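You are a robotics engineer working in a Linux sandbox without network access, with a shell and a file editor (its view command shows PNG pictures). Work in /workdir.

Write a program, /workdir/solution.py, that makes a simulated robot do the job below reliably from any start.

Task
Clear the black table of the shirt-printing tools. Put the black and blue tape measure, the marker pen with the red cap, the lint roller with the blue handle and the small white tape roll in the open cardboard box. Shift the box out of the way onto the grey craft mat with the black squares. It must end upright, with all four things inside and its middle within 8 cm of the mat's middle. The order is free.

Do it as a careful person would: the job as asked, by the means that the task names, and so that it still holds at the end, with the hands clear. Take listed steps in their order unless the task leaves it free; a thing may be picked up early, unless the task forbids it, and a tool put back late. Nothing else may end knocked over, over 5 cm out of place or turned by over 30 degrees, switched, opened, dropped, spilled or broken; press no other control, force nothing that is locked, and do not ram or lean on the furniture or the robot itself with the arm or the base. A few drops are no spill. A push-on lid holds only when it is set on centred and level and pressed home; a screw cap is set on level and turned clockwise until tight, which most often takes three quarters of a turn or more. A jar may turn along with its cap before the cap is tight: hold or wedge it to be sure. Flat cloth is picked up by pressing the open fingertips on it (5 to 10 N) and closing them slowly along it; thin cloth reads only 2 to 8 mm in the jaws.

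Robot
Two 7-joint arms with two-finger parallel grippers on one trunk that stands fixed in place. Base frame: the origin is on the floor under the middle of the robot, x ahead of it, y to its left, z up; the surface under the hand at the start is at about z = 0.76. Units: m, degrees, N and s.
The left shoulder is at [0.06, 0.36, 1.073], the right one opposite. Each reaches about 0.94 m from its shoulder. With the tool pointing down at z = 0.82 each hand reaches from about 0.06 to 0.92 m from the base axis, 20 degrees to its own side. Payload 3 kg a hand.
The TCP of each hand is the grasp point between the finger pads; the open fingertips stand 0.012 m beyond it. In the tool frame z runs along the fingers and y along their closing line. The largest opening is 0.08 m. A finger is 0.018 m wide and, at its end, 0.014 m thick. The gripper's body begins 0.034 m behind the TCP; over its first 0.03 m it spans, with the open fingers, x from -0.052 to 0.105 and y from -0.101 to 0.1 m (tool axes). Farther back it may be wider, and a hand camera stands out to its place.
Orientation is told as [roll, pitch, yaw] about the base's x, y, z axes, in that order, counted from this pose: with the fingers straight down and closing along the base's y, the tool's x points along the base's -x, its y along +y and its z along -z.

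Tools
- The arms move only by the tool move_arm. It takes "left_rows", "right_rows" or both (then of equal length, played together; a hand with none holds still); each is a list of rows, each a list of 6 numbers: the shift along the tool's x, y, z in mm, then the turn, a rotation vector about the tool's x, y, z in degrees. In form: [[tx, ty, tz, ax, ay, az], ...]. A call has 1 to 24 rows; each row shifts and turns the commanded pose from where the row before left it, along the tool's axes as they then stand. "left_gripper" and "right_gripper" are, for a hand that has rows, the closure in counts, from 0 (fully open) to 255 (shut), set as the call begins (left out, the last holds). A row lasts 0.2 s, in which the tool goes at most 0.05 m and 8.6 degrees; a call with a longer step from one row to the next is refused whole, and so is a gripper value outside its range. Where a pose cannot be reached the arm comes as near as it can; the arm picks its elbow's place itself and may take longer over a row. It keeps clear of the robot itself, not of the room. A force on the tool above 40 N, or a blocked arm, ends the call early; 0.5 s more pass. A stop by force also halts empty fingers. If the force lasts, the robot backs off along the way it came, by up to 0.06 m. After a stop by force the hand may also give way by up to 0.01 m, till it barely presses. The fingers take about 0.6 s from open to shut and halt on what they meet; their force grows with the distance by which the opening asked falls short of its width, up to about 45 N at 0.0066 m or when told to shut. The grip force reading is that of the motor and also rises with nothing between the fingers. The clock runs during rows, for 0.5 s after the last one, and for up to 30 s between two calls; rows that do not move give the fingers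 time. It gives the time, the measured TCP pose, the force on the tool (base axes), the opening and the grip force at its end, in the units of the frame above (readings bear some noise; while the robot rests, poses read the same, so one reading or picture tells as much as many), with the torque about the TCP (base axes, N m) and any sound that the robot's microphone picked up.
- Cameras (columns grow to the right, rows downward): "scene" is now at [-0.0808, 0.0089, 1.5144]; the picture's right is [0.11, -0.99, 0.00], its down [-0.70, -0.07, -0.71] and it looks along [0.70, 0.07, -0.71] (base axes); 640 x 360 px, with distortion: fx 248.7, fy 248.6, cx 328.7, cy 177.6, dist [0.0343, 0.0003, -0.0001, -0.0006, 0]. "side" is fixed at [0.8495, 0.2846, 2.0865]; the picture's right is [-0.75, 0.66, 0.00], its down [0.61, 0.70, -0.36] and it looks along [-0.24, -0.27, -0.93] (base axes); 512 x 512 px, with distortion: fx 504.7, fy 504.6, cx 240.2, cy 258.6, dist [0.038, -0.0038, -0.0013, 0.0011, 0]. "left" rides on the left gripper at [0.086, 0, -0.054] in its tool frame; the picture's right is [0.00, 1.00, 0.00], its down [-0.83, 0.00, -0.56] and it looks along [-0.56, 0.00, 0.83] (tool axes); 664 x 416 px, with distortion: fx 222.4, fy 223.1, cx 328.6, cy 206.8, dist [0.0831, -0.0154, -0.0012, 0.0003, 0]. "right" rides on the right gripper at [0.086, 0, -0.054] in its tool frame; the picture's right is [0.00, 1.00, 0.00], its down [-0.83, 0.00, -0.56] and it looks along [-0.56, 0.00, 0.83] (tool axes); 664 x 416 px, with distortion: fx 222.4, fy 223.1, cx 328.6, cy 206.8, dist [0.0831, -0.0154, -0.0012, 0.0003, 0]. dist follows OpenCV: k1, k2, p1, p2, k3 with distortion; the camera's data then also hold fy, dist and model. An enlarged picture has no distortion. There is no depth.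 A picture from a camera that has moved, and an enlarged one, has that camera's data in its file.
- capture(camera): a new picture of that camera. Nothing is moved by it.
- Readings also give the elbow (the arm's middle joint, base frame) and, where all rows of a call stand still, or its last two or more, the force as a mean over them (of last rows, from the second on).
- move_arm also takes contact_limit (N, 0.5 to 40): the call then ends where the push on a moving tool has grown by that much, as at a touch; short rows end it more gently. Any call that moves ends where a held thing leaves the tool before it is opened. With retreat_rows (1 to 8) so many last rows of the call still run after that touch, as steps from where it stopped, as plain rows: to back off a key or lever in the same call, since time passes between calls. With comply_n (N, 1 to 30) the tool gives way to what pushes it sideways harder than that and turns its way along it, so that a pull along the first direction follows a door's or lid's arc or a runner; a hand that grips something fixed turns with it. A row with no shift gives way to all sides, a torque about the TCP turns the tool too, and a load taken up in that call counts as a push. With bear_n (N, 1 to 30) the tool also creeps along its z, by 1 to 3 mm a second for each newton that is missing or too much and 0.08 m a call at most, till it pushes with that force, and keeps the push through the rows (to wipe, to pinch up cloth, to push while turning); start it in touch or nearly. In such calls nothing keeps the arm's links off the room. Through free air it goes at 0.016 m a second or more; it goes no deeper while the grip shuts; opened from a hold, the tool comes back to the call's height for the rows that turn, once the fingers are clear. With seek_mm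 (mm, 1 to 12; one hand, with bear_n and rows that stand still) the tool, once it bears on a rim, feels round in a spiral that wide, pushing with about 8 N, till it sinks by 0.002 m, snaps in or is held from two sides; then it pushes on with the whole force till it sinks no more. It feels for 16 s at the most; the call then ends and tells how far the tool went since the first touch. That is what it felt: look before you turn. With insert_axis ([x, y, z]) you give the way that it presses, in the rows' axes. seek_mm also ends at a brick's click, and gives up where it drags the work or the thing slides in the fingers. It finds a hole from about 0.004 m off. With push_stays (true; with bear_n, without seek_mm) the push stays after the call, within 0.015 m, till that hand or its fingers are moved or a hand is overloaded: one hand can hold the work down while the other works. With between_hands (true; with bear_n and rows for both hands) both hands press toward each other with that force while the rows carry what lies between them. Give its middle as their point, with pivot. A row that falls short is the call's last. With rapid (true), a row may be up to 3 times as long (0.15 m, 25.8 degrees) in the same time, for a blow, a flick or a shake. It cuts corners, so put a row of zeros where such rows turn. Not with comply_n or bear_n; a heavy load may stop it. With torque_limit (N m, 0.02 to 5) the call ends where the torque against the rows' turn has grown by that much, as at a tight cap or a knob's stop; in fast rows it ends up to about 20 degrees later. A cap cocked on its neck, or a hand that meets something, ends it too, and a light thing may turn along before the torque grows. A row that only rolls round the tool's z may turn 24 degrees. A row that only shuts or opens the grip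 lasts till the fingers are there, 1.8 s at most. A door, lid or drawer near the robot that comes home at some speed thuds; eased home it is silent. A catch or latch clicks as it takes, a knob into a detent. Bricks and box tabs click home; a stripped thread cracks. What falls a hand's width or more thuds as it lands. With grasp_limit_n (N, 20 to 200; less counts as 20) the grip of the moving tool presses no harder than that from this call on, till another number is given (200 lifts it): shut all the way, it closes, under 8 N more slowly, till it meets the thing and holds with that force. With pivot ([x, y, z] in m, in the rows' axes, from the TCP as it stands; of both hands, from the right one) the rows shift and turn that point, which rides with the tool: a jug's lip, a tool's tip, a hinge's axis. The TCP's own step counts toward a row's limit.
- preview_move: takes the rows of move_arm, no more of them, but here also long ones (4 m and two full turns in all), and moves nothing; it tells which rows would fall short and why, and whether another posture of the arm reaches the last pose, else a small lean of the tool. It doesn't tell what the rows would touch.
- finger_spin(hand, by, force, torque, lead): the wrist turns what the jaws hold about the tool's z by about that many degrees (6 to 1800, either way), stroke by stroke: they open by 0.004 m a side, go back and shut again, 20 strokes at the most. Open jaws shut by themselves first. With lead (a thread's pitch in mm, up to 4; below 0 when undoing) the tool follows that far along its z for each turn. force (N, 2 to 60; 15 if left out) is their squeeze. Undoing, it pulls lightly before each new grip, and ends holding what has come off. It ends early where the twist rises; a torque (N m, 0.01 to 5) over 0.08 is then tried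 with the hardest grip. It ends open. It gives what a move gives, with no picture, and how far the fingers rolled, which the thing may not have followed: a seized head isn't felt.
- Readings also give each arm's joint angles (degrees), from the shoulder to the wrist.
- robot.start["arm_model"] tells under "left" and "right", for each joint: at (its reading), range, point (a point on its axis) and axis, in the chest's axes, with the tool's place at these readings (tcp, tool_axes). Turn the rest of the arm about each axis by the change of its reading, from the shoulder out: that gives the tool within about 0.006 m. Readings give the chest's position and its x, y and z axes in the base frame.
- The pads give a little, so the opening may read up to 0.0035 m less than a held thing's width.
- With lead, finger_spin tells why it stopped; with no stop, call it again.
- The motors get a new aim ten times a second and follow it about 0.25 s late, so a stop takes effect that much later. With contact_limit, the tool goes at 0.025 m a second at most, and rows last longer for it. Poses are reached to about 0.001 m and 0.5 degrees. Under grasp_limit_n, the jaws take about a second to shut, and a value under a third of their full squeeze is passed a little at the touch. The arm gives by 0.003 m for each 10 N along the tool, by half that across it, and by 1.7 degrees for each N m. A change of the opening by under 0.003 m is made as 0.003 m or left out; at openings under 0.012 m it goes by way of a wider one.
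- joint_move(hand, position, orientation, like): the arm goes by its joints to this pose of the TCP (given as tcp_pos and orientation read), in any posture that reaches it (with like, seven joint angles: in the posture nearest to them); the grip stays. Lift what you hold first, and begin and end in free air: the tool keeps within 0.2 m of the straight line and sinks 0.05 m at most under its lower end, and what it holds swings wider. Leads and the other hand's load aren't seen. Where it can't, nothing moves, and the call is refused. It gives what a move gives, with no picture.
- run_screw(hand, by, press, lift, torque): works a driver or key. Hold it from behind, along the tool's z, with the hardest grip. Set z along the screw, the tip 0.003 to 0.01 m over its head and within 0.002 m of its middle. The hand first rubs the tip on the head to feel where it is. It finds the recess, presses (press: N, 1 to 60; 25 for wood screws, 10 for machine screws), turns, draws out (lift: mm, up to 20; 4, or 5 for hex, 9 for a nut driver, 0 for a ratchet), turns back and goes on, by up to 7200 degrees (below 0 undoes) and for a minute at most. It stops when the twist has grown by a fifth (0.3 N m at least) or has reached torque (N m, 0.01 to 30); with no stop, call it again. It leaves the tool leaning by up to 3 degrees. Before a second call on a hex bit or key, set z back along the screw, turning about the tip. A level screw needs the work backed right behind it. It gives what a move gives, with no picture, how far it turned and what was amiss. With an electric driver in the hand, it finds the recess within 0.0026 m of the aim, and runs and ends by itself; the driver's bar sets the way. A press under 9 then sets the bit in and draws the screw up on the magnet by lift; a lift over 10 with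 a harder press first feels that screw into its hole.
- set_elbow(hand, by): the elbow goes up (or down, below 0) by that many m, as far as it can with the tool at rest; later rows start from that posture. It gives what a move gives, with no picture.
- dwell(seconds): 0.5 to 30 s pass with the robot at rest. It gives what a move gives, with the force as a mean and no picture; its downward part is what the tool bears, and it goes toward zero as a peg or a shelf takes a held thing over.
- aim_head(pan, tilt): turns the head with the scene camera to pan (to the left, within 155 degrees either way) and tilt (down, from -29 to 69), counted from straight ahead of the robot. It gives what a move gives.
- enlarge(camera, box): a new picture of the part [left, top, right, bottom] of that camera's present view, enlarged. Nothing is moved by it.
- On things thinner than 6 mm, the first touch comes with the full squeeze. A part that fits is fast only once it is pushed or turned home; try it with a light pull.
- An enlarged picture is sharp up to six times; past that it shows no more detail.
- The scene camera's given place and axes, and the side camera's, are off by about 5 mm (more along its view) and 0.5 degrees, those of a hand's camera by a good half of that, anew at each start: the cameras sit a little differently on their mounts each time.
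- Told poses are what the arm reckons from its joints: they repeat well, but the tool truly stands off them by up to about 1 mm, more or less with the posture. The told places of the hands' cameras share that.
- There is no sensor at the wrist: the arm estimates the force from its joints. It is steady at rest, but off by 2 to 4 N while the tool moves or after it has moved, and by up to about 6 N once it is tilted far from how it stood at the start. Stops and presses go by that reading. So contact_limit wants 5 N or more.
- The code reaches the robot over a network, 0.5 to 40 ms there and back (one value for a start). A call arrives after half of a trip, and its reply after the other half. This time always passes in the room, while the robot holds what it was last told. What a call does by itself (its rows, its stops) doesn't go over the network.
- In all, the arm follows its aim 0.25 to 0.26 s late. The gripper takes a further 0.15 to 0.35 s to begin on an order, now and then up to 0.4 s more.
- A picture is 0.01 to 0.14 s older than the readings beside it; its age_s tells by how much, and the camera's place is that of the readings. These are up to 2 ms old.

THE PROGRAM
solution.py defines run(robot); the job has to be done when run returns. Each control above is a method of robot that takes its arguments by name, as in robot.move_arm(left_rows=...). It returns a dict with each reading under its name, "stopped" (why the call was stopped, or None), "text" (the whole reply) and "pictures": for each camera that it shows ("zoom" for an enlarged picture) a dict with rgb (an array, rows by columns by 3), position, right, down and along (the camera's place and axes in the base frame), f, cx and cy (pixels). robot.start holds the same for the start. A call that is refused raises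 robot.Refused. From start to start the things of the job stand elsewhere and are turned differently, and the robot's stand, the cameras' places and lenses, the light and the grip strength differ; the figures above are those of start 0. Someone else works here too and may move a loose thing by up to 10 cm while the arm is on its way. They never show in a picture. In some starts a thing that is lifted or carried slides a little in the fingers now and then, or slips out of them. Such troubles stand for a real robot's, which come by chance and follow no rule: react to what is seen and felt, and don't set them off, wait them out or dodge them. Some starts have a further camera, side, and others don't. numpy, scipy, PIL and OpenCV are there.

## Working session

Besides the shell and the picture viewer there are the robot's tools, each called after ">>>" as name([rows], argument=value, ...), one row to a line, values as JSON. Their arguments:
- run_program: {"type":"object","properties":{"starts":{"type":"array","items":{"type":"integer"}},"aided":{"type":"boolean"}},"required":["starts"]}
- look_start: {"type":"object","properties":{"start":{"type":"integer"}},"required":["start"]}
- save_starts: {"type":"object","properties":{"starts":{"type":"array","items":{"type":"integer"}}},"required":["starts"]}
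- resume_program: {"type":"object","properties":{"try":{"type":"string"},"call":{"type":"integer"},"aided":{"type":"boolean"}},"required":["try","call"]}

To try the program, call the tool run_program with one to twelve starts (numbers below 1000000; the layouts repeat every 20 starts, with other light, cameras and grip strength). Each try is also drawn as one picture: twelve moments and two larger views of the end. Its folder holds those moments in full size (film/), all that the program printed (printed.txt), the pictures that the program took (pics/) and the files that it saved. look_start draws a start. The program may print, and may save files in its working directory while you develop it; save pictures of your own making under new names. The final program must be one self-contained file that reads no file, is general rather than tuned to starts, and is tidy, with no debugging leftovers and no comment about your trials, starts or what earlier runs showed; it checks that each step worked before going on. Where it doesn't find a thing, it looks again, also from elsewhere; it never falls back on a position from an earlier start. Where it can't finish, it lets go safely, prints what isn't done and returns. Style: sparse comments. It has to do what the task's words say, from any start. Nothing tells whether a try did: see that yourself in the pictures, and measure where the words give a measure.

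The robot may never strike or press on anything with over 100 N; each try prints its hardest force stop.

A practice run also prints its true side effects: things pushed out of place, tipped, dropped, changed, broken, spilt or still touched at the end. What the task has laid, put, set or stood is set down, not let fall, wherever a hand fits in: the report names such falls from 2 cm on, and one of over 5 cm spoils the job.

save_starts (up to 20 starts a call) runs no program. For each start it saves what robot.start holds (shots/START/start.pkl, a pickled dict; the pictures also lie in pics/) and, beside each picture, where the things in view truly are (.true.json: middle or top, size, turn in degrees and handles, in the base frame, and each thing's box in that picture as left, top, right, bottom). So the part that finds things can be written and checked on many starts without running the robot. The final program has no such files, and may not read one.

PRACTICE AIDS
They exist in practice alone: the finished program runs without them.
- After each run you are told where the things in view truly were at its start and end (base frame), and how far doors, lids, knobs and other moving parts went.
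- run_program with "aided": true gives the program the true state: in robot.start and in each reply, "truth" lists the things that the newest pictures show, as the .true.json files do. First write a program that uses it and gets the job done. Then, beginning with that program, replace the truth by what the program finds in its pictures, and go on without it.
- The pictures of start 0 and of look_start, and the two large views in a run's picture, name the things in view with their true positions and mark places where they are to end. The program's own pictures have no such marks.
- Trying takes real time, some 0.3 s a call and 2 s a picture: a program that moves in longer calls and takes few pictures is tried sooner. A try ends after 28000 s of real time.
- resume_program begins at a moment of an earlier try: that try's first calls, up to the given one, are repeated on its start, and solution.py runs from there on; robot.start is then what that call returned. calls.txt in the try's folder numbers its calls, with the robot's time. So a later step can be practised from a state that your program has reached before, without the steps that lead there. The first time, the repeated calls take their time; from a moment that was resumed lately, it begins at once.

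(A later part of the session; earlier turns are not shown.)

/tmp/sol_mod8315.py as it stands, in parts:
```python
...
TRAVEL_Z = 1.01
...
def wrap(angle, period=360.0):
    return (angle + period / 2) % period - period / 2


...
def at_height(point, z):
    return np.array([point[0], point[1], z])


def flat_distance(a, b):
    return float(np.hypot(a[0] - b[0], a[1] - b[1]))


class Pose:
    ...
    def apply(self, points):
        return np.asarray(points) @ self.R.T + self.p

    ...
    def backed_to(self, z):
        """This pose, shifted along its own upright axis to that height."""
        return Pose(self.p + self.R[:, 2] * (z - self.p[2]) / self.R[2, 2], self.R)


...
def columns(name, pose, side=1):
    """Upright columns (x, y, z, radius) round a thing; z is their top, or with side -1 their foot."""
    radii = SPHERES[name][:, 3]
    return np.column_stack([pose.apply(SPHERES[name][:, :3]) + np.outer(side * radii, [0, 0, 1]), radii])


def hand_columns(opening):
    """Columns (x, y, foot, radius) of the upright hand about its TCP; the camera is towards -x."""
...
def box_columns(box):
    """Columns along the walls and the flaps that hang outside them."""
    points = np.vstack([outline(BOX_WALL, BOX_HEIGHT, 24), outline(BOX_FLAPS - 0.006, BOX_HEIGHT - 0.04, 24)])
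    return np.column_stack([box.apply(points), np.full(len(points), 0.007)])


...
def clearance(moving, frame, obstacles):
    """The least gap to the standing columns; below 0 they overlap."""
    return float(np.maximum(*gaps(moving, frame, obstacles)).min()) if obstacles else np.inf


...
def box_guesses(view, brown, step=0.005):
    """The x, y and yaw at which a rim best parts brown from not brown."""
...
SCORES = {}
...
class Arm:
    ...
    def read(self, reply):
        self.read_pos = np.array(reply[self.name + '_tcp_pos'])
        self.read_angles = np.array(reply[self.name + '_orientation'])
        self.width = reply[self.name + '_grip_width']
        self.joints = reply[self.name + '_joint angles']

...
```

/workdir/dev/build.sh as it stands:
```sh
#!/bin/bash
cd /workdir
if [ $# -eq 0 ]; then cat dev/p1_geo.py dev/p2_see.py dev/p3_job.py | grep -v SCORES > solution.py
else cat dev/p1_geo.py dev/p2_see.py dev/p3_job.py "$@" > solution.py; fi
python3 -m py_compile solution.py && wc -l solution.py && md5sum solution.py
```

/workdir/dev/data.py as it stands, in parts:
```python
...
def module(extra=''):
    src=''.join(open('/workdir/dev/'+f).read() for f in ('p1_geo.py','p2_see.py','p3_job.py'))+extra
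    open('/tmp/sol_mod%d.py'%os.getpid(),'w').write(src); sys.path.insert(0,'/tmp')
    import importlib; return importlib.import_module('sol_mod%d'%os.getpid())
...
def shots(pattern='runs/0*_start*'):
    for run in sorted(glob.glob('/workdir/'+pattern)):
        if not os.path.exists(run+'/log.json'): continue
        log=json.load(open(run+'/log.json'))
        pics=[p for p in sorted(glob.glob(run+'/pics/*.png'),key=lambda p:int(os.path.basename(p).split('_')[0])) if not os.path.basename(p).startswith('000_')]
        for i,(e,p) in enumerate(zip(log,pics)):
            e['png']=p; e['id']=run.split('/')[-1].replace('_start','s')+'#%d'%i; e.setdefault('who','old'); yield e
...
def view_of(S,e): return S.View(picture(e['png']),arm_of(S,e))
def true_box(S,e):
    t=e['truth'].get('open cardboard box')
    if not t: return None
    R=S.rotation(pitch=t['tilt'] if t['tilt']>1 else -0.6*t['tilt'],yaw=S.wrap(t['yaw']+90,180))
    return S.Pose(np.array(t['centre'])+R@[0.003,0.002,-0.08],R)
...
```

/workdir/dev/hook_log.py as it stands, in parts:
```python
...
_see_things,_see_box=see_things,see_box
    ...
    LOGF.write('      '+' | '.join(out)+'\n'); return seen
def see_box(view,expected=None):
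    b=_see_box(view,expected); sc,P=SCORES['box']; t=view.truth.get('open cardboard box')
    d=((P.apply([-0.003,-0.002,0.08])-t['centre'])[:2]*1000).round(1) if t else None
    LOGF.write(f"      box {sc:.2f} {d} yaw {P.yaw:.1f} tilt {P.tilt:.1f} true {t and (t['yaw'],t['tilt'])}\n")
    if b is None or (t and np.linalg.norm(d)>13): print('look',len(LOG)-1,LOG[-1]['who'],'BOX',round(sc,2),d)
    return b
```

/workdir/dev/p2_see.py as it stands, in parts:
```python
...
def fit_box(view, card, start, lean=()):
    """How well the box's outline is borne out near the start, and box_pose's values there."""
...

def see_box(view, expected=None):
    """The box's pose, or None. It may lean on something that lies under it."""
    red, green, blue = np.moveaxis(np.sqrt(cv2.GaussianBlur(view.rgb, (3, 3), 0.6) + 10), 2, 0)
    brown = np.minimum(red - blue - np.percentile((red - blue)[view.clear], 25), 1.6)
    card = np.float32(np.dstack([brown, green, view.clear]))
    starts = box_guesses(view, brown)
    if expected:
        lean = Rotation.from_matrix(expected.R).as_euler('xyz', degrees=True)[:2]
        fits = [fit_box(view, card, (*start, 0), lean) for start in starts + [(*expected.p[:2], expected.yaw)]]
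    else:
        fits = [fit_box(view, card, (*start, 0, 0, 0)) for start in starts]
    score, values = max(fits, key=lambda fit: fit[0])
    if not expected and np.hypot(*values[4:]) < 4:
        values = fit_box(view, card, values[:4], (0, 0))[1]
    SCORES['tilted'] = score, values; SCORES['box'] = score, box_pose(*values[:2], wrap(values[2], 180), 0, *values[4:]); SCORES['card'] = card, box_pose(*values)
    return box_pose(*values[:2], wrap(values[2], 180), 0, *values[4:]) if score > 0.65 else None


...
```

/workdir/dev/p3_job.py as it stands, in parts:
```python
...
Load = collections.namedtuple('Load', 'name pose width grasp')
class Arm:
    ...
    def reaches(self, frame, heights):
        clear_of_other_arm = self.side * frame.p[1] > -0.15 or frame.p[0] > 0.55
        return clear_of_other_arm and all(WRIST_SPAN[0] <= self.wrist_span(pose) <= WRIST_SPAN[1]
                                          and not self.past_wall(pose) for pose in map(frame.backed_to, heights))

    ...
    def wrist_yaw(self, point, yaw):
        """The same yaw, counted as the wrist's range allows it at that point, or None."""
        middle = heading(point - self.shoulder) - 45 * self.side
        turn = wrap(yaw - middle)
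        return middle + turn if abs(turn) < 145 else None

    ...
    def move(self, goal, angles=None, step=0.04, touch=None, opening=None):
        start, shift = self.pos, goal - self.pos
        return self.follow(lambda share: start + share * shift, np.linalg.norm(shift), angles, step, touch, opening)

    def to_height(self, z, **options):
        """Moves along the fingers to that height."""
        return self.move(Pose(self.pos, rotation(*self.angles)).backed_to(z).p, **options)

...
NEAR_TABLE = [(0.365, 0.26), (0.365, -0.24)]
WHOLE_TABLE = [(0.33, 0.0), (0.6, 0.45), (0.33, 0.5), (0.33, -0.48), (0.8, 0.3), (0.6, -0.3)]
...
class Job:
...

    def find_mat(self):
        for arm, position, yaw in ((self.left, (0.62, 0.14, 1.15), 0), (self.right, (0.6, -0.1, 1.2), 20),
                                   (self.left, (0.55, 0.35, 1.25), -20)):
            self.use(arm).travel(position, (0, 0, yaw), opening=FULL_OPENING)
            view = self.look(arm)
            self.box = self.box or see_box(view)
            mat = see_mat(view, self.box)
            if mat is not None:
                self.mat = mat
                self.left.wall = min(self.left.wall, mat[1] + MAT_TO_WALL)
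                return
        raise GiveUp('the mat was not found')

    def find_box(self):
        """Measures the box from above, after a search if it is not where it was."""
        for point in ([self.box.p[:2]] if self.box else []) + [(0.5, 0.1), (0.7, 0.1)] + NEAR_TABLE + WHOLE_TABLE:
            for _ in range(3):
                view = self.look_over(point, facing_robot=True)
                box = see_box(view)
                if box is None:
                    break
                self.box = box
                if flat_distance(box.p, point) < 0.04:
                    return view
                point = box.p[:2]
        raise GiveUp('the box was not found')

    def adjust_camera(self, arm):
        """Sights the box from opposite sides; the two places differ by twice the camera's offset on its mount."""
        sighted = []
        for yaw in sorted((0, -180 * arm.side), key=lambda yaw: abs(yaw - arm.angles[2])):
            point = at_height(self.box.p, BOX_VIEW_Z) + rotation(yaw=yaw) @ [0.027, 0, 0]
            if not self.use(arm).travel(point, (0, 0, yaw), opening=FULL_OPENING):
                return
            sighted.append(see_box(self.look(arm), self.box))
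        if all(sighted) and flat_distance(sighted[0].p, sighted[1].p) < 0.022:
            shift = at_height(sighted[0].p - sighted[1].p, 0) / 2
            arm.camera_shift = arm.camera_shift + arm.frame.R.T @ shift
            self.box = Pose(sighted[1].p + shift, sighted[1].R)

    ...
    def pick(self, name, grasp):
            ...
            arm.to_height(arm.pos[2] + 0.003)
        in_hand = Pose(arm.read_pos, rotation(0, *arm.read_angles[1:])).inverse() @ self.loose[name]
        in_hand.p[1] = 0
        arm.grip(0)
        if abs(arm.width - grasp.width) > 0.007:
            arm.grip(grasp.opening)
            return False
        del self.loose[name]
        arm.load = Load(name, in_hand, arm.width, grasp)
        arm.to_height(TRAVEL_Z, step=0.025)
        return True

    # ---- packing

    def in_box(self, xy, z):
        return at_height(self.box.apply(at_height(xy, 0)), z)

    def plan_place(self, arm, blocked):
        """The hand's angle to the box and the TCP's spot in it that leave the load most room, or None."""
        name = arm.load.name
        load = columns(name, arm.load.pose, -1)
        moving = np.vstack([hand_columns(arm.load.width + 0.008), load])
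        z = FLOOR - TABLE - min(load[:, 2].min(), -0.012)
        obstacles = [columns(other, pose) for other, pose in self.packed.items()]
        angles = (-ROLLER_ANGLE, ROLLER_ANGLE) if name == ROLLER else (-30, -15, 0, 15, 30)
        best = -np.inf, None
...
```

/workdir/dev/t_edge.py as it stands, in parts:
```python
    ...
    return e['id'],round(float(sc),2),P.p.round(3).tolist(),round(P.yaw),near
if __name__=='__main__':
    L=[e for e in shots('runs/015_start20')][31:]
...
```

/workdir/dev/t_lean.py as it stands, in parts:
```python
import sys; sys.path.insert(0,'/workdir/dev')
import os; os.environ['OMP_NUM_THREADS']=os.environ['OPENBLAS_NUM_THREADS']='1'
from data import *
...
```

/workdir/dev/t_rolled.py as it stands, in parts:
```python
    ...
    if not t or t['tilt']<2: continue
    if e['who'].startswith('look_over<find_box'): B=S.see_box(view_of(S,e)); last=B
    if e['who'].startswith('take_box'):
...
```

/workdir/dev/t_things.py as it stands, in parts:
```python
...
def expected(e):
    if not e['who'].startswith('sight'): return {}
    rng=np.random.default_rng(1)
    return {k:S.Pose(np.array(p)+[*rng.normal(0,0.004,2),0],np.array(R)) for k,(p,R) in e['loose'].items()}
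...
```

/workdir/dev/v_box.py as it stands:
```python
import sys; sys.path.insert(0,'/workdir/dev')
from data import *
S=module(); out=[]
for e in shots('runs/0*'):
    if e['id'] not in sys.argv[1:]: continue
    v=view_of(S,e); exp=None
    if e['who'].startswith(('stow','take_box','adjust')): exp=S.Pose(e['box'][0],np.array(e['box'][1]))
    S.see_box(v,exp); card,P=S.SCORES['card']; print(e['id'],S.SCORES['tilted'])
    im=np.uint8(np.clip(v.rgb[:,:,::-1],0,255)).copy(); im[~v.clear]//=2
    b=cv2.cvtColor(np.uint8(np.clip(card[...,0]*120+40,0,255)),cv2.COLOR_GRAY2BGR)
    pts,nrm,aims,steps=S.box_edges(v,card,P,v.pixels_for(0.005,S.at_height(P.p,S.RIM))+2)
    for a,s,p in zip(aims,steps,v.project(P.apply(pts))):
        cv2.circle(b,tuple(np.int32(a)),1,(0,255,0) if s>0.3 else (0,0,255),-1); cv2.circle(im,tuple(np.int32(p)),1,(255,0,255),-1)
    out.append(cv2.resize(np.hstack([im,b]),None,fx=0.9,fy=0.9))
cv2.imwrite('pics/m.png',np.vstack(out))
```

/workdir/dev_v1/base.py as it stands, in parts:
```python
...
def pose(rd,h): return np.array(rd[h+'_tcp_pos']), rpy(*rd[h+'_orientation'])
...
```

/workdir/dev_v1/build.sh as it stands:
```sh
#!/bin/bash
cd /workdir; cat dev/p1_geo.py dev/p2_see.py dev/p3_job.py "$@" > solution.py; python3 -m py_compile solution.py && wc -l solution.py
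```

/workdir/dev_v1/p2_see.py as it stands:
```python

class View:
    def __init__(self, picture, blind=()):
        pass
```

View /workdir/pics/m.png

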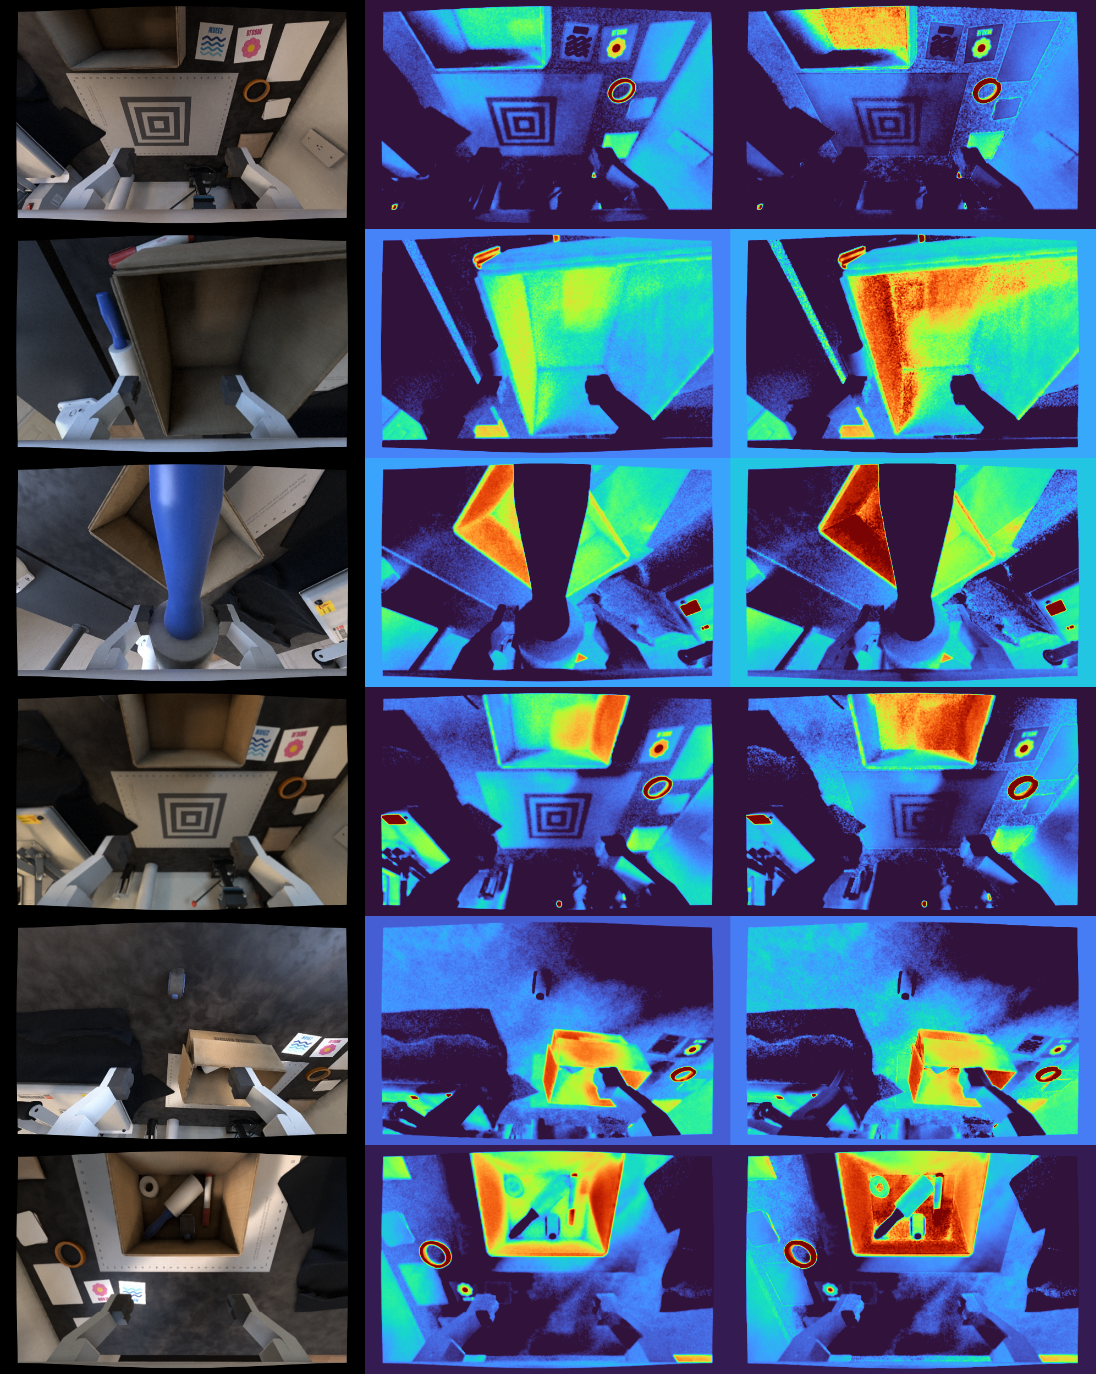

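```bash
cd /workdir; nproc; cat > dev/t_box2.py <<'E'
import sys; sys.path.insert(0,'/workdir/dev')
import os; os.environ['OMP_NUM_THREADS']=os.environ['OPENBLAS_NUM_THREADS']='1'
from data import *
import pickle,time,multiprocessing as mp
cv2.setNumThreads(1)
S=module()
import inspect
src=inspect.getsource(S.see_box)
old="brown = np.minimum(red - blue - np.percentile((red - blue)[view.clear], 25), 1.6)"
V=eval(open('/tmp/variants.txt').read())
F={}
for k,reps in V.items():
    s=src
    for a,b in reps:
        a=a or old; assert a in s,a; s=s.replace(a,b)
    g=dict(S.__dict__); exec(s,g); F[k]=g['see_box']
def one(e):
    v=view_of(S,e); T=true_box(S,e); prior=None
    if T is None: return None
    if e['box'] and e['who'].split('<')[0] in('take_box','stow','adjust_camera'): prior=S.Pose(e['box'][0],np.array(e['box'][1]))
    who=e['who'].split('<')[0]+(' '+e['load'][0][:4] if e['load'] and e['who'].startswith('stow') else '')
    out=dict(id=e['id'],who=who)
    for k,f in F.items():
        f(v,prior); sc,B=S.SCORES['box']
        out[k]=(float(sc),float(np.linalg.norm((B.apply([0,0,.08])-T.apply([0,0,.08]))[:2])*1000),abs(S.wrap(B.yaw-T.yaw,180)))
    return out
if __name__=='__main__':
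    L=[e for p in sys.argv[2:] for e in shots(p) if e['who'].startswith(('take_box','stow','adjust','look_over<find_box','find_mat'))][::int(sys.argv[1])]
    print(len(L))
    with mp.Pool(2) as p: R=[r for r in p.map(one,L,chunksize=4) if r]
    pickle.dump(R,open('/tmp/box2.pkl','wb')); np.set_printoptions(precision=2,suppress=True,linewidth=200)
    for w in sorted({r['who'] for r in R}):
        G=[r for r in R if r['who']==w]; print(w,len(G))
        for k in F:
            A=np.array([r[k] for r in G]); ok=(A[:,0]>0.65)&(A[:,1]<15)
            print('   %-8s ok %d false %d'%(k,ok.sum(),((A[:,0]>0.65)&~ok).sum()),'score',np.percentile(A[A[:,1]<15,0],[0,3,10,50]),'d',np.percentile(A[ok,1],[50,90,100]),'yaw %.1f'%np.percentile(A[ok,2],95))
E
cat > /tmp/variants.txt <<'E'
{'now':[],
'c2.6':[(None,"brown = np.minimum(red - blue - np.percentile((red - blue)[view.clear], 25), 2.6)"),("box_guesses(view, brown)","box_guesses(view, np.minimum(brown,1.6))")],
'soft':[(None,"x = red - blue - np.percentile((red - blue)[view.clear], 25); brown=np.minimum(x,0.8+x/2)")],
'log':[(None,"x=np.log(red/blue); brown = np.minimum(10*(x - np.percentile(x[view.clear], 25)), 2.8)")],
}
E
timeout 570 python3 dev/t_box2.py 2 'runs/023*' 'runs/018_start5*'
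```

```text
2
237
adjust_camera 39
   now      ok 39 false 0 score [0.92 0.93 0.96 0.99] d [2.68 4.91 8.18] yaw 0.7
   c2.6     ok 39 false 0 score [0.91 0.92 0.97 1.  ] d [2.57 4.93 7.66] yaw 0.7
   soft     ok 39 false 0 score [0.92 0.94 0.97 1.  ] d [2.82 4.85 7.94] yaw 0.7
   log      ok 39 false 0 score [0.83 0.84 0.91 0.98] d [ 3.01  5.27 13.9 ] yaw 0.7
find_mat 21
   now      ok 17 false 1 score [0.86 0.87 0.9  0.99] d [1.99 3.29 6.13] yaw 0.8
   c2.6     ok 17 false 1 score [0.92 0.93 0.94 0.99] d [2.08 3.41 5.83] yaw 0.8
   soft     ok 17 false 1 score [0.91 0.91 0.94 0.99] d [1.96 3.17 5.94] yaw 0.8
   log      ok 18 false 1 score [0.84 0.9  0.97 0.99] d [2.57 5.92 8.02] yaw 2.0
look_over 60
   now      ok 55 false 0 score [0.86 0.88 0.94 0.99] d [1.65 3.95 6.55] yaw 0.7
   c2.6     ok 55 false 0 score [0.46 0.91 0.94 0.99] d [1.75 3.97 6.57] yaw 0.7
   soft     ok 55 false 0 score [0.89 0.94 0.97 1.  ] d [1.62 3.97 6.54] yaw 0.7
   log      ok 56 false 0 score [0.8  0.87 0.91 0.98] d [2.3  4.24 8.71] yaw 0.8
stow 43
   now      ok 43 false 0 score [0.87 0.88 0.92 0.99] d [1.52 3.64 7.69] yaw 0.7
   c2.6     ok 43 false 0 score [0.76 0.8  0.9  0.99] d [1.61 3.59 8.49] yaw 0.9
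   soft     ok 43 false 0 score [0.82 0.89 0.91 0.99] d [1.6  3.62 7.95] yaw 0.8
   log      ok 43 false 0 score [0.74 0.78 0.83 0.98] d [2.   3.34 9.95] yaw 1.1
stow lint 15
   now      ok 11 false 0 score [0.57 0.57 0.58 0.96] d [1.21 2.07 2.29] yaw 0.7
   c2.6     ok 15 false 0 score [0.8  0.84 0.89 0.99] d [1.4  2.27 2.47] yaw 0.9
   soft     ok 15 false 0 score [0.86 0.87 0.89 0.99] d [1.27 2.15 2.3 ] yaw 0.8
   log      ok 14 false 0 score [0.57 0.63 0.73 0.84] d [2.3  3.85 4.42] yaw 1.9
stow mark 11
   now      ok 11 false 0 score [0.86 0.87 0.87 0.98] d [1.25 2.35 2.67] yaw 0.5
   c2.6     ok 11 false 0 score [0.95 0.96 0.97 1.  ] d [1.39 2.34 2.71] yaw 0.6
   soft     ok 11 false 0 score [0.91 0.92 0.96 0.99] d [1.24 2.28 2.65] yaw 0.5
   log      ok 11 false 0 score [0.85 0.87 0.93 0.97] d [ 1.53  3.03 10.37] yaw 0.6
stow tape 10
   now      ok 10 false 0 score [0.96 0.96 0.98 1.  ] d [1.47 2.48 3.54] yaw 0.6
   c2.6     ok 10 false 0 score [0.96 0.96 0.98 1.  ] d [1.53 2.78 3.55] yaw 0.5
   soft     ok 10 false 0 score [0.96 0.96 0.98 1.  ] d [1.53 2.68 3.62] yaw 0.6
   log      ok 10 false 0 score [0.95 0.95 0.97 0.99] d [1.4  2.85 3.3 ] yaw 0.6
stow whit 10
   now      ok 10 false 0 score [0.97 0.97 0.97 0.99] d [1.03 1.75 2.58] yaw 0.7
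   c2.6     ok 10 false 0 score [0.94 0.94 0.94 1.  ] d [1.13 1.76 2.71] yaw 0.7
   soft     ok 10 false 0 score [0.97 0.97 0.97 1.  ] d [1.11 1.75 2.69] yaw 0.7
   log      ok 9 false 0 score [0.63 0.67 0.75 0.87] d [1.49 4.13 4.14] yaw 1.1
take_box 28
   now      ok 28 false 0 score [0.76 0.83 0.88 0.99] d [ 7.36 10.18 11.49] yaw 1.1
   c2.6     ok 28 false 0 score [0.84 0.86 0.9  0.99] d [ 6.85  9.8  10.68] yaw 1.0
   soft     ok 28 false 0 score [0.78 0.82 0.88 0.99] d [ 7.17  9.89 11.12] yaw 1.1
   log      ok 26 false 2 score [0.72 0.75 0.84 0.96] d [ 6.92  9.66 10.55] yaw 3.5
```

```bash
cd /workdir; python3 - <<'E'
def sub(f,a,b):
    s=open(f).read(); assert s.count(a)==1,(f,a,s.count(a)); open(f,'w').write(s.replace(a,b))
f='dev/p2_see.py'
sub(f,'''def see_box(view, expected=None):
    """The box's pose, or None. It may lean on something that lies under it."""
    red, green, blue = np.moveaxis(np.sqrt(cv2.GaussianBlur(view.rgb, (3, 3), 0.6) + 10), 2, 0)
    brown = np.minimum(red - blue - np.percentile((red - blue)[view.clear], 25), 1.6)
    card = np.float32(np.dstack([brown, green, view.clear]))
    starts = box_guesses(view, brown)
    if expected:
        lean = Rotation.from_matrix(expected.R).as_euler('xyz', degrees=True)[:2]
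        fits = [fit_box(view, card, (*start, 0), lean) for start in starts + [(*expected.p[:2], expected.yaw)]]
    else:
        fits = [fit_box(view, card, (*start, 0, 0, 0)) for start in starts]
    score, values = max(fits, key=lambda fit: fit[0])
    if not expected and np.hypot(*values[4:]) < 4:
''','''def see_box(view, expected, same_lean=True):
    """The box's pose, or None. It may lean on something that lies under it."""
    red, green, blue = np.moveaxis(np.sqrt(cv2.GaussianBlur(view.rgb, (3, 3), 0.6) + 10), 2, 0)
    warmth = red - blue - np.percentile((red - blue)[view.clear], 25)
    card = np.float32(np.dstack([np.minimum(warmth, 0.8 + warmth / 2), green, view.clear]))
    starts = box_guesses(view, warmth) + ([(*expected.p[:2], expected.yaw)] if expected else [])
    if same_lean:
        lean = Rotation.from_matrix(expected.R).as_euler('xyz', degrees=True)[:2]
        fits = [fit_box(view, card, (*start, 0), lean) for start in starts]
    else:
        fits = [fit_box(view, card, (*start, 0, 0, 0)) for start in starts]
    score, values = max(fits, key=lambda fit: fit[0])
    if not same_lean and np.hypot(*values[4:]) < 4:
''')
f='dev/p3_job.py'
sub(f,"self.box = self.box or see_box(view)","self.box = self.box or see_box(view, None, same_lean=False)")
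sub(f,"""        for point in ([self.box.p[:2]] if self.box else []) + [(0.5, 0.1), (0.7, 0.1)] + NEAR_TABLE + WHOLE_TABLE:
""","""        nearby = [self.box.p[:2] + offset for offset in ((0, 0), (-0.03, 0.06), (-0.03, -0.06))] if self.box else []
        for point in nearby + [(0.5, 0.1), (0.7, 0.1)] + NEAR_TABLE + WHOLE_TABLE:
""")
sub(f,"                box = see_box(view)\n","                box = see_box(view, self.box, same_lean=False)\n")
sub(f,"""        arm.load = Load(name, in_hand, arm.width, grasp)
        arm.to_height(TRAVEL_Z, step=0.025)
        return True
""","""        arm.load = Load(name, in_hand, arm.width, grasp)
        self.lift(arm)
        return True

    def lift(self, arm):
        \"\"\"Raises the load on a slant towards the box, so that it is not held high at the table's edge.\"\"\"
        moving = np.vstack([hand_columns(arm.width), columns(arm.load.name, arm.load.pose, -1)])
        obstacles, frame = self.obstacles() + [box_columns(self.box)], arm.frame
        towards = at_height(self.box.p - frame.p, 0) / flat_distance(self.box.p, frame.p)
        for aside in (0.15, 0.11, 0.07, 0.03, 0):
            top = frame.backed_to(TRAVEL_Z).p + aside * towards
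            way = [Pose(point, frame.R) for point in np.linspace(frame.p, top, 11)[1:]]
            if arm.wrist_yaw(top, frame.yaw) is not None and all(
                    clearance(moving, pose, obstacles) > 0.012 and arm.reaches(pose, pose.p[2:]) for pose in way):
                break
        arm.move(top, step=0.025)
""")
f='dev/hook_log.py'
sub(f,"""def see_box(view,expected=None):
    b=_see_box(view,expected)""","""def see_box(view,expected,same_lean=True):
    b=_see_box(view,expected,same_lean)""")
f='dev/t_box2.py'
sub(f,"        f(v,prior); sc","        f(v,prior or (e['box'] and S.Pose(e['box'][0],np.array(e['box'][1]))),bool(prior)); sc")
E
echo "{'now':[]}" > /tmp/variants.txt
timeout 570 python3 dev/t_box2.py 1 'runs/023*' 'runs/018*' 'runs/017*'; python3 - <<'E'
import pickle
R=pickle.load(open('/tmp/box2.pkl','rb'))
for r in R:
    s,d,y=r['now']
    if s<0.75 or d>13: print(r['id'],r['who'],round(s,2),round(d),round(y,1))
E
```

```text
845
adjust_camera 140
   now      ok 140 false 0 score [0.82 0.9  0.96 0.99] d [2.86 5.07 7.94] yaw 0.7
find_mat 73
   now      ok 63 false 4 score [0.81 0.9  0.92 0.99] d [2.17 4.17 8.61] yaw 1.4
look_over 211
   now      ok 202 false 0 score [0.17 0.93 0.97 1.  ] d [1.79 4.24 7.91] yaw 0.7
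stow 167
   now      ok 166 false 0 score [0.78 0.89 0.93 0.99] d [ 1.52  3.13 14.42] yaw 0.8
stow lint 48
   now      ok 48 false 0 score [0.72 0.78 0.86 0.98] d [1.52 2.57 2.99] yaw 0.9
stow mark 36
   now      ok 36 false 0 score [0.83 0.89 0.92 0.99] d [1.25 2.27 2.85] yaw 0.6
stow tape 36
   now      ok 36 false 0 score [0.95 0.96 0.98 1.  ] d [1.51 2.56 4.62] yaw 0.7
stow whit 35
   now      ok 35 false 0 score [0.79 0.92 0.94 0.99] d [1.35 2.96 3.5 ] yaw 0.8
take_box 99
   now      ok 97 false 2 score [0.68 0.78 0.88 0.99] d [ 6.86  9.89 11.12] yaw 1.2
023s78#0 find_mat 0.32 75 77.7
023s78#31 take_box 0.97 22 1.2
023s80#4 take_box 0.68 3 0.5
023s83#4 take_box 0.98 27 0.2
023s85#0 find_mat 0.69 61 0.4
023s87#0 find_mat 0.45 68 0.1
023s87#40 look_over 0.0 731 6.3
023s87#41 look_over 0.17 5 0.2
023s87#42 look_over 0.07 570 0.0
023s87#43 look_over 0.0 1066 81.6
023s87#44 look_over 0.11 830 29.9
023s87#45 look_over 0.17 771 89.8
023s87#46 look_over 0.0 912 0.2
023s87#47 look_over 0.0 996 63.4
023s87#49 look_over 0.02 766 2.2
018s54#0 find_mat 0.67 59 0.1
018s58#0 find_mat 0.08 670 86.6
018s58#29 take_box 0.74 4 2.2
018s60#18 stow 1.0 14 0.1
017s41#0 find_mat 0.5 60 1.2
017s44#0 find_mat 0.2 575 71.8
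017s46#0 find_mat 0.69 53 0.2
017s46#18 stow 0.0 537 3.8
017s46#39 stow lint 0.72 2 0.4
017s47#0 find_mat 0.43 72 0.5
017s49#0 find_mat 0.7 59 0.3
```

```bash
cd /workdir; sed -i "s/    S.see_box(v,exp);/    S.see_box(v,exp or (e['box'] and S.Pose(e['box'][0],np.array(e['box'][1]))),bool(exp));/" dev/v_box.py; python3 dev/v_box.py 023s78#31 023s83#4 | cut -c1-200; grep -A8 "look #31 " runs/023_start78/moves.txt | cut -c1-200;  grep -B3 -A8 "look #4 " runs/023_start83/moves.txt | cut -c1-200
```

```text
023s78#31 (np.float64(0.967741935483871), [np.float64(0.6442925310979755), np.float64(0.003345794516332377), np.float64(-2.231342663366906), np.float64(-0.0075918641646295325), np.float64(0.0), np.flo
023s83#4 (np.float64(0.978494623655914), [np.float64(0.49895144286472043), np.float64(0.09468262989118564), np.float64(-0.17952942235511324), np.float64(-0.0016181143604596538), np.float64(0.0), np.fl
   look #31 take_box<bring_box
      box 0.88 [ 14.1 -13.5] yaw -2.0 tilt 0.0 true (-91.0, 1)
319.5 take_box<bring_box left 15 {'contact_limit': 8} [0.5338 0.021  0.8919] [0.2, 0.1, -91.0] w=0.0696 F=[0.5, 0.9, 0.4] q=[19, 21, 17, 120, -10, 40, -49]  
321.0 grip<take_box left 1 {'left_gripper': 255} [0.5337 0.021  0.8915] [0.0, 0.1, -91.1] w=0.0157 F=[0.3, 0.5, 0.3] q=[19, 21, 17, 120, -10, 40, -49]  
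322.3 carry_box<bring_box left 4 {} [0.5331 0.0209 0.9271] [-0.1, 0.1, -91.0] w=0.0157 F=[0.1, -0.3, -7.6] q=[18, 17, 18, 120, -8, 44, -50]  
323.5 carry_box<bring_box left 3 {} [0.5745 0.0233 0.9273] [0.0, -0.1, -90.3] w=0.0157 F=[-0.6, -0.5, -6.3] q=[17, 22, 17, 112, -8, 47, -52]  
324.6 carry_box<bring_box left 3 {} [0.6183 0.0274 0.9277] [0.0, -0.1, -90.3] w=0.0157 F=[-0.3, 0.3, -5.3] q=[16, 28, 16, 104, -9, 50, -54]  
325.7 carry_box<bring_box left 3 {} [0.663  0.0309 0.9274] [0.0, -0.1, -90.3] w=0.0157 F=[0.0, -0.2, -5.8] q=[16, 34, 15, 93, -10, 54, -56]  
326.8 carry_box<bring_box left 3 {} [0.7067 0.0354 0.9273] [0.1, -0.1, -90.3] w=0.0157 F=[0.7, 0.2, -5.1] q=[16, 40, 14, 82, -10, 59, -58]  
30.0 swing<park right 6 {} [ 0.3607 -0.42    1.1404] [-0.1, -0.1, -0.2] w=0.0802 F=[1.2, 0.5, -2.0] q=[3, -48, -11, 149, -8, 78, -2]  
33.1 swing<take_box left 13 {'left_gripper': 32} [0.3975 0.1094 1.0102] [0.0, 0.2, -90.2] w=0.0699 F=[-1.5, 0.6, -2.3] q=[16, -18, 20, 147, 8, 51, -60]  
34.0 take_box<bring_box left 2 {'left_gripper': 32} [0.3975 0.111  0.9503] [-0.1, 0.0, -90.0] w=0.0699 F=[-0.2, 1.6, -1.2] q=[16, -11, 21, 151, 6, 40, -58]  
   look #4 take_box<bring_box
      box 0.98 [-13.1  23.9] yaw -0.2 tilt 0.0 true (-90.0, 0)
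38.0 take_box<bring_box left 15 {'contact_limit': 8} [0.3973 0.1104 0.8934] [-0.1, 0.0, -90.0] w=0.0699 F=[-1.1, -1.0, -0.1] q=[15, -3, 22, 152, 2, 30, -55]  
39.3 grip<take_box left 1 {'left_gripper': 255} [0.3974 0.1104 0.8936] [-0.3, 0.1, -90.1] w=0.0148 F=[-2.4, -1.2, 0.9] q=[15, -3, 22, 152, 2, 30, -55]  
41.4 carry_box<bring_box left 4 {} [0.3982 0.1102 0.9289] [-0.1, 0.2, -90.0] w=0.0148 F=[-1.1, 0.1, -2.7] q=[16, -8, 21, 151, 5, 36, -57]  
42.3 carry_box<bring_box left 2 {} [0.426  0.087  0.9281] [0.0, -0.1, -90.1] w=0.0148 F=[-1.8, 1.6, -3.0] q=[15, -2, 22, 145, 2, 37, -54]  
43.2 carry_box<bring_box left 2 {} [0.4569 0.0649 0.9289] [0.1, -0.1, -90.1] w=0.0148 F=[0.0, 1.5, -3.7] q=[15, 4, 22, 138, -2, 39, -52]  
44.1 carry_box<bring_box left 2 {} [0.4879 0.0431 0.9284] [0.1, -0.1, -90.1] w=0.0148 F=[-0.7, 0.2, -4.1] q=[16, 10, 21, 130, -5, 41, -50]  
45.0 carry_box<bring_box left 2 {} [0.5181 0.0198 0.9289] [0.1, -0.2, -90.1] w=0.0148 F=[0.4, 0.2, -2.3] q=[17, 15, 20, 122, -8, 43, -48]  
```

View /workdir/pics/m.png

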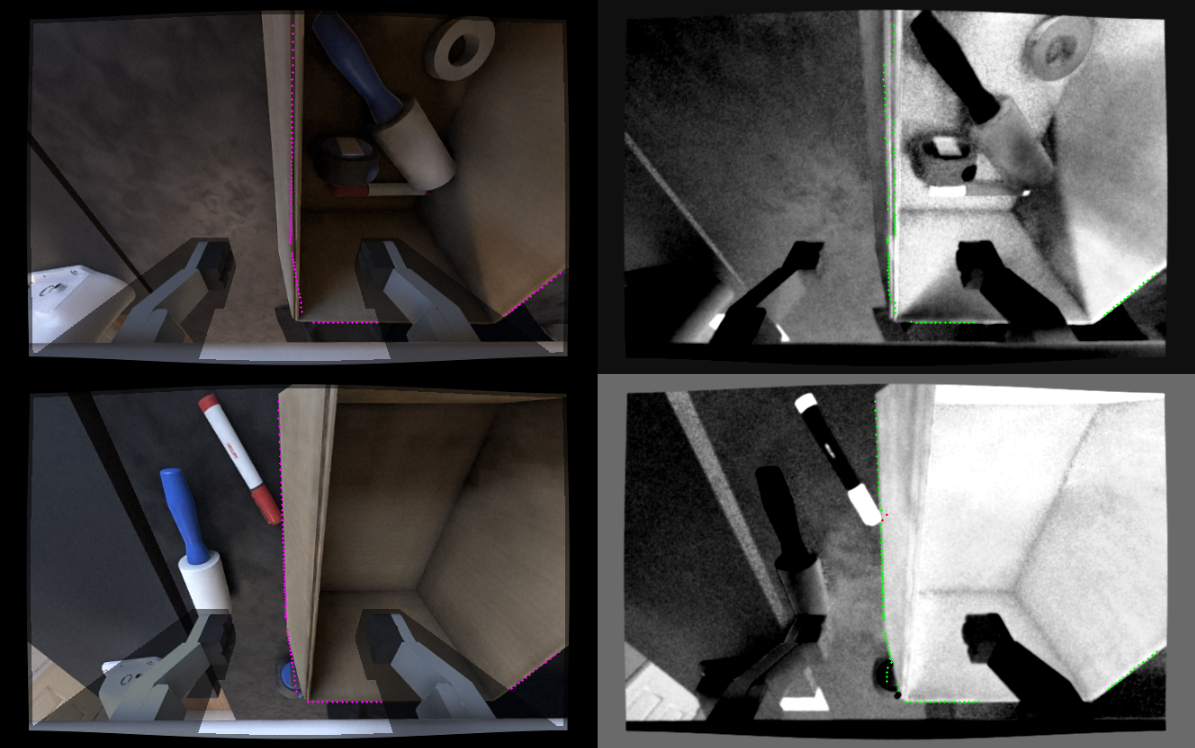

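```bash
cd /workdir; bash dev/build.sh dev/hook_log.py
```

```text
1257 solution.py
8db1354cb79fa123611aed729e47da07  solution.py
```

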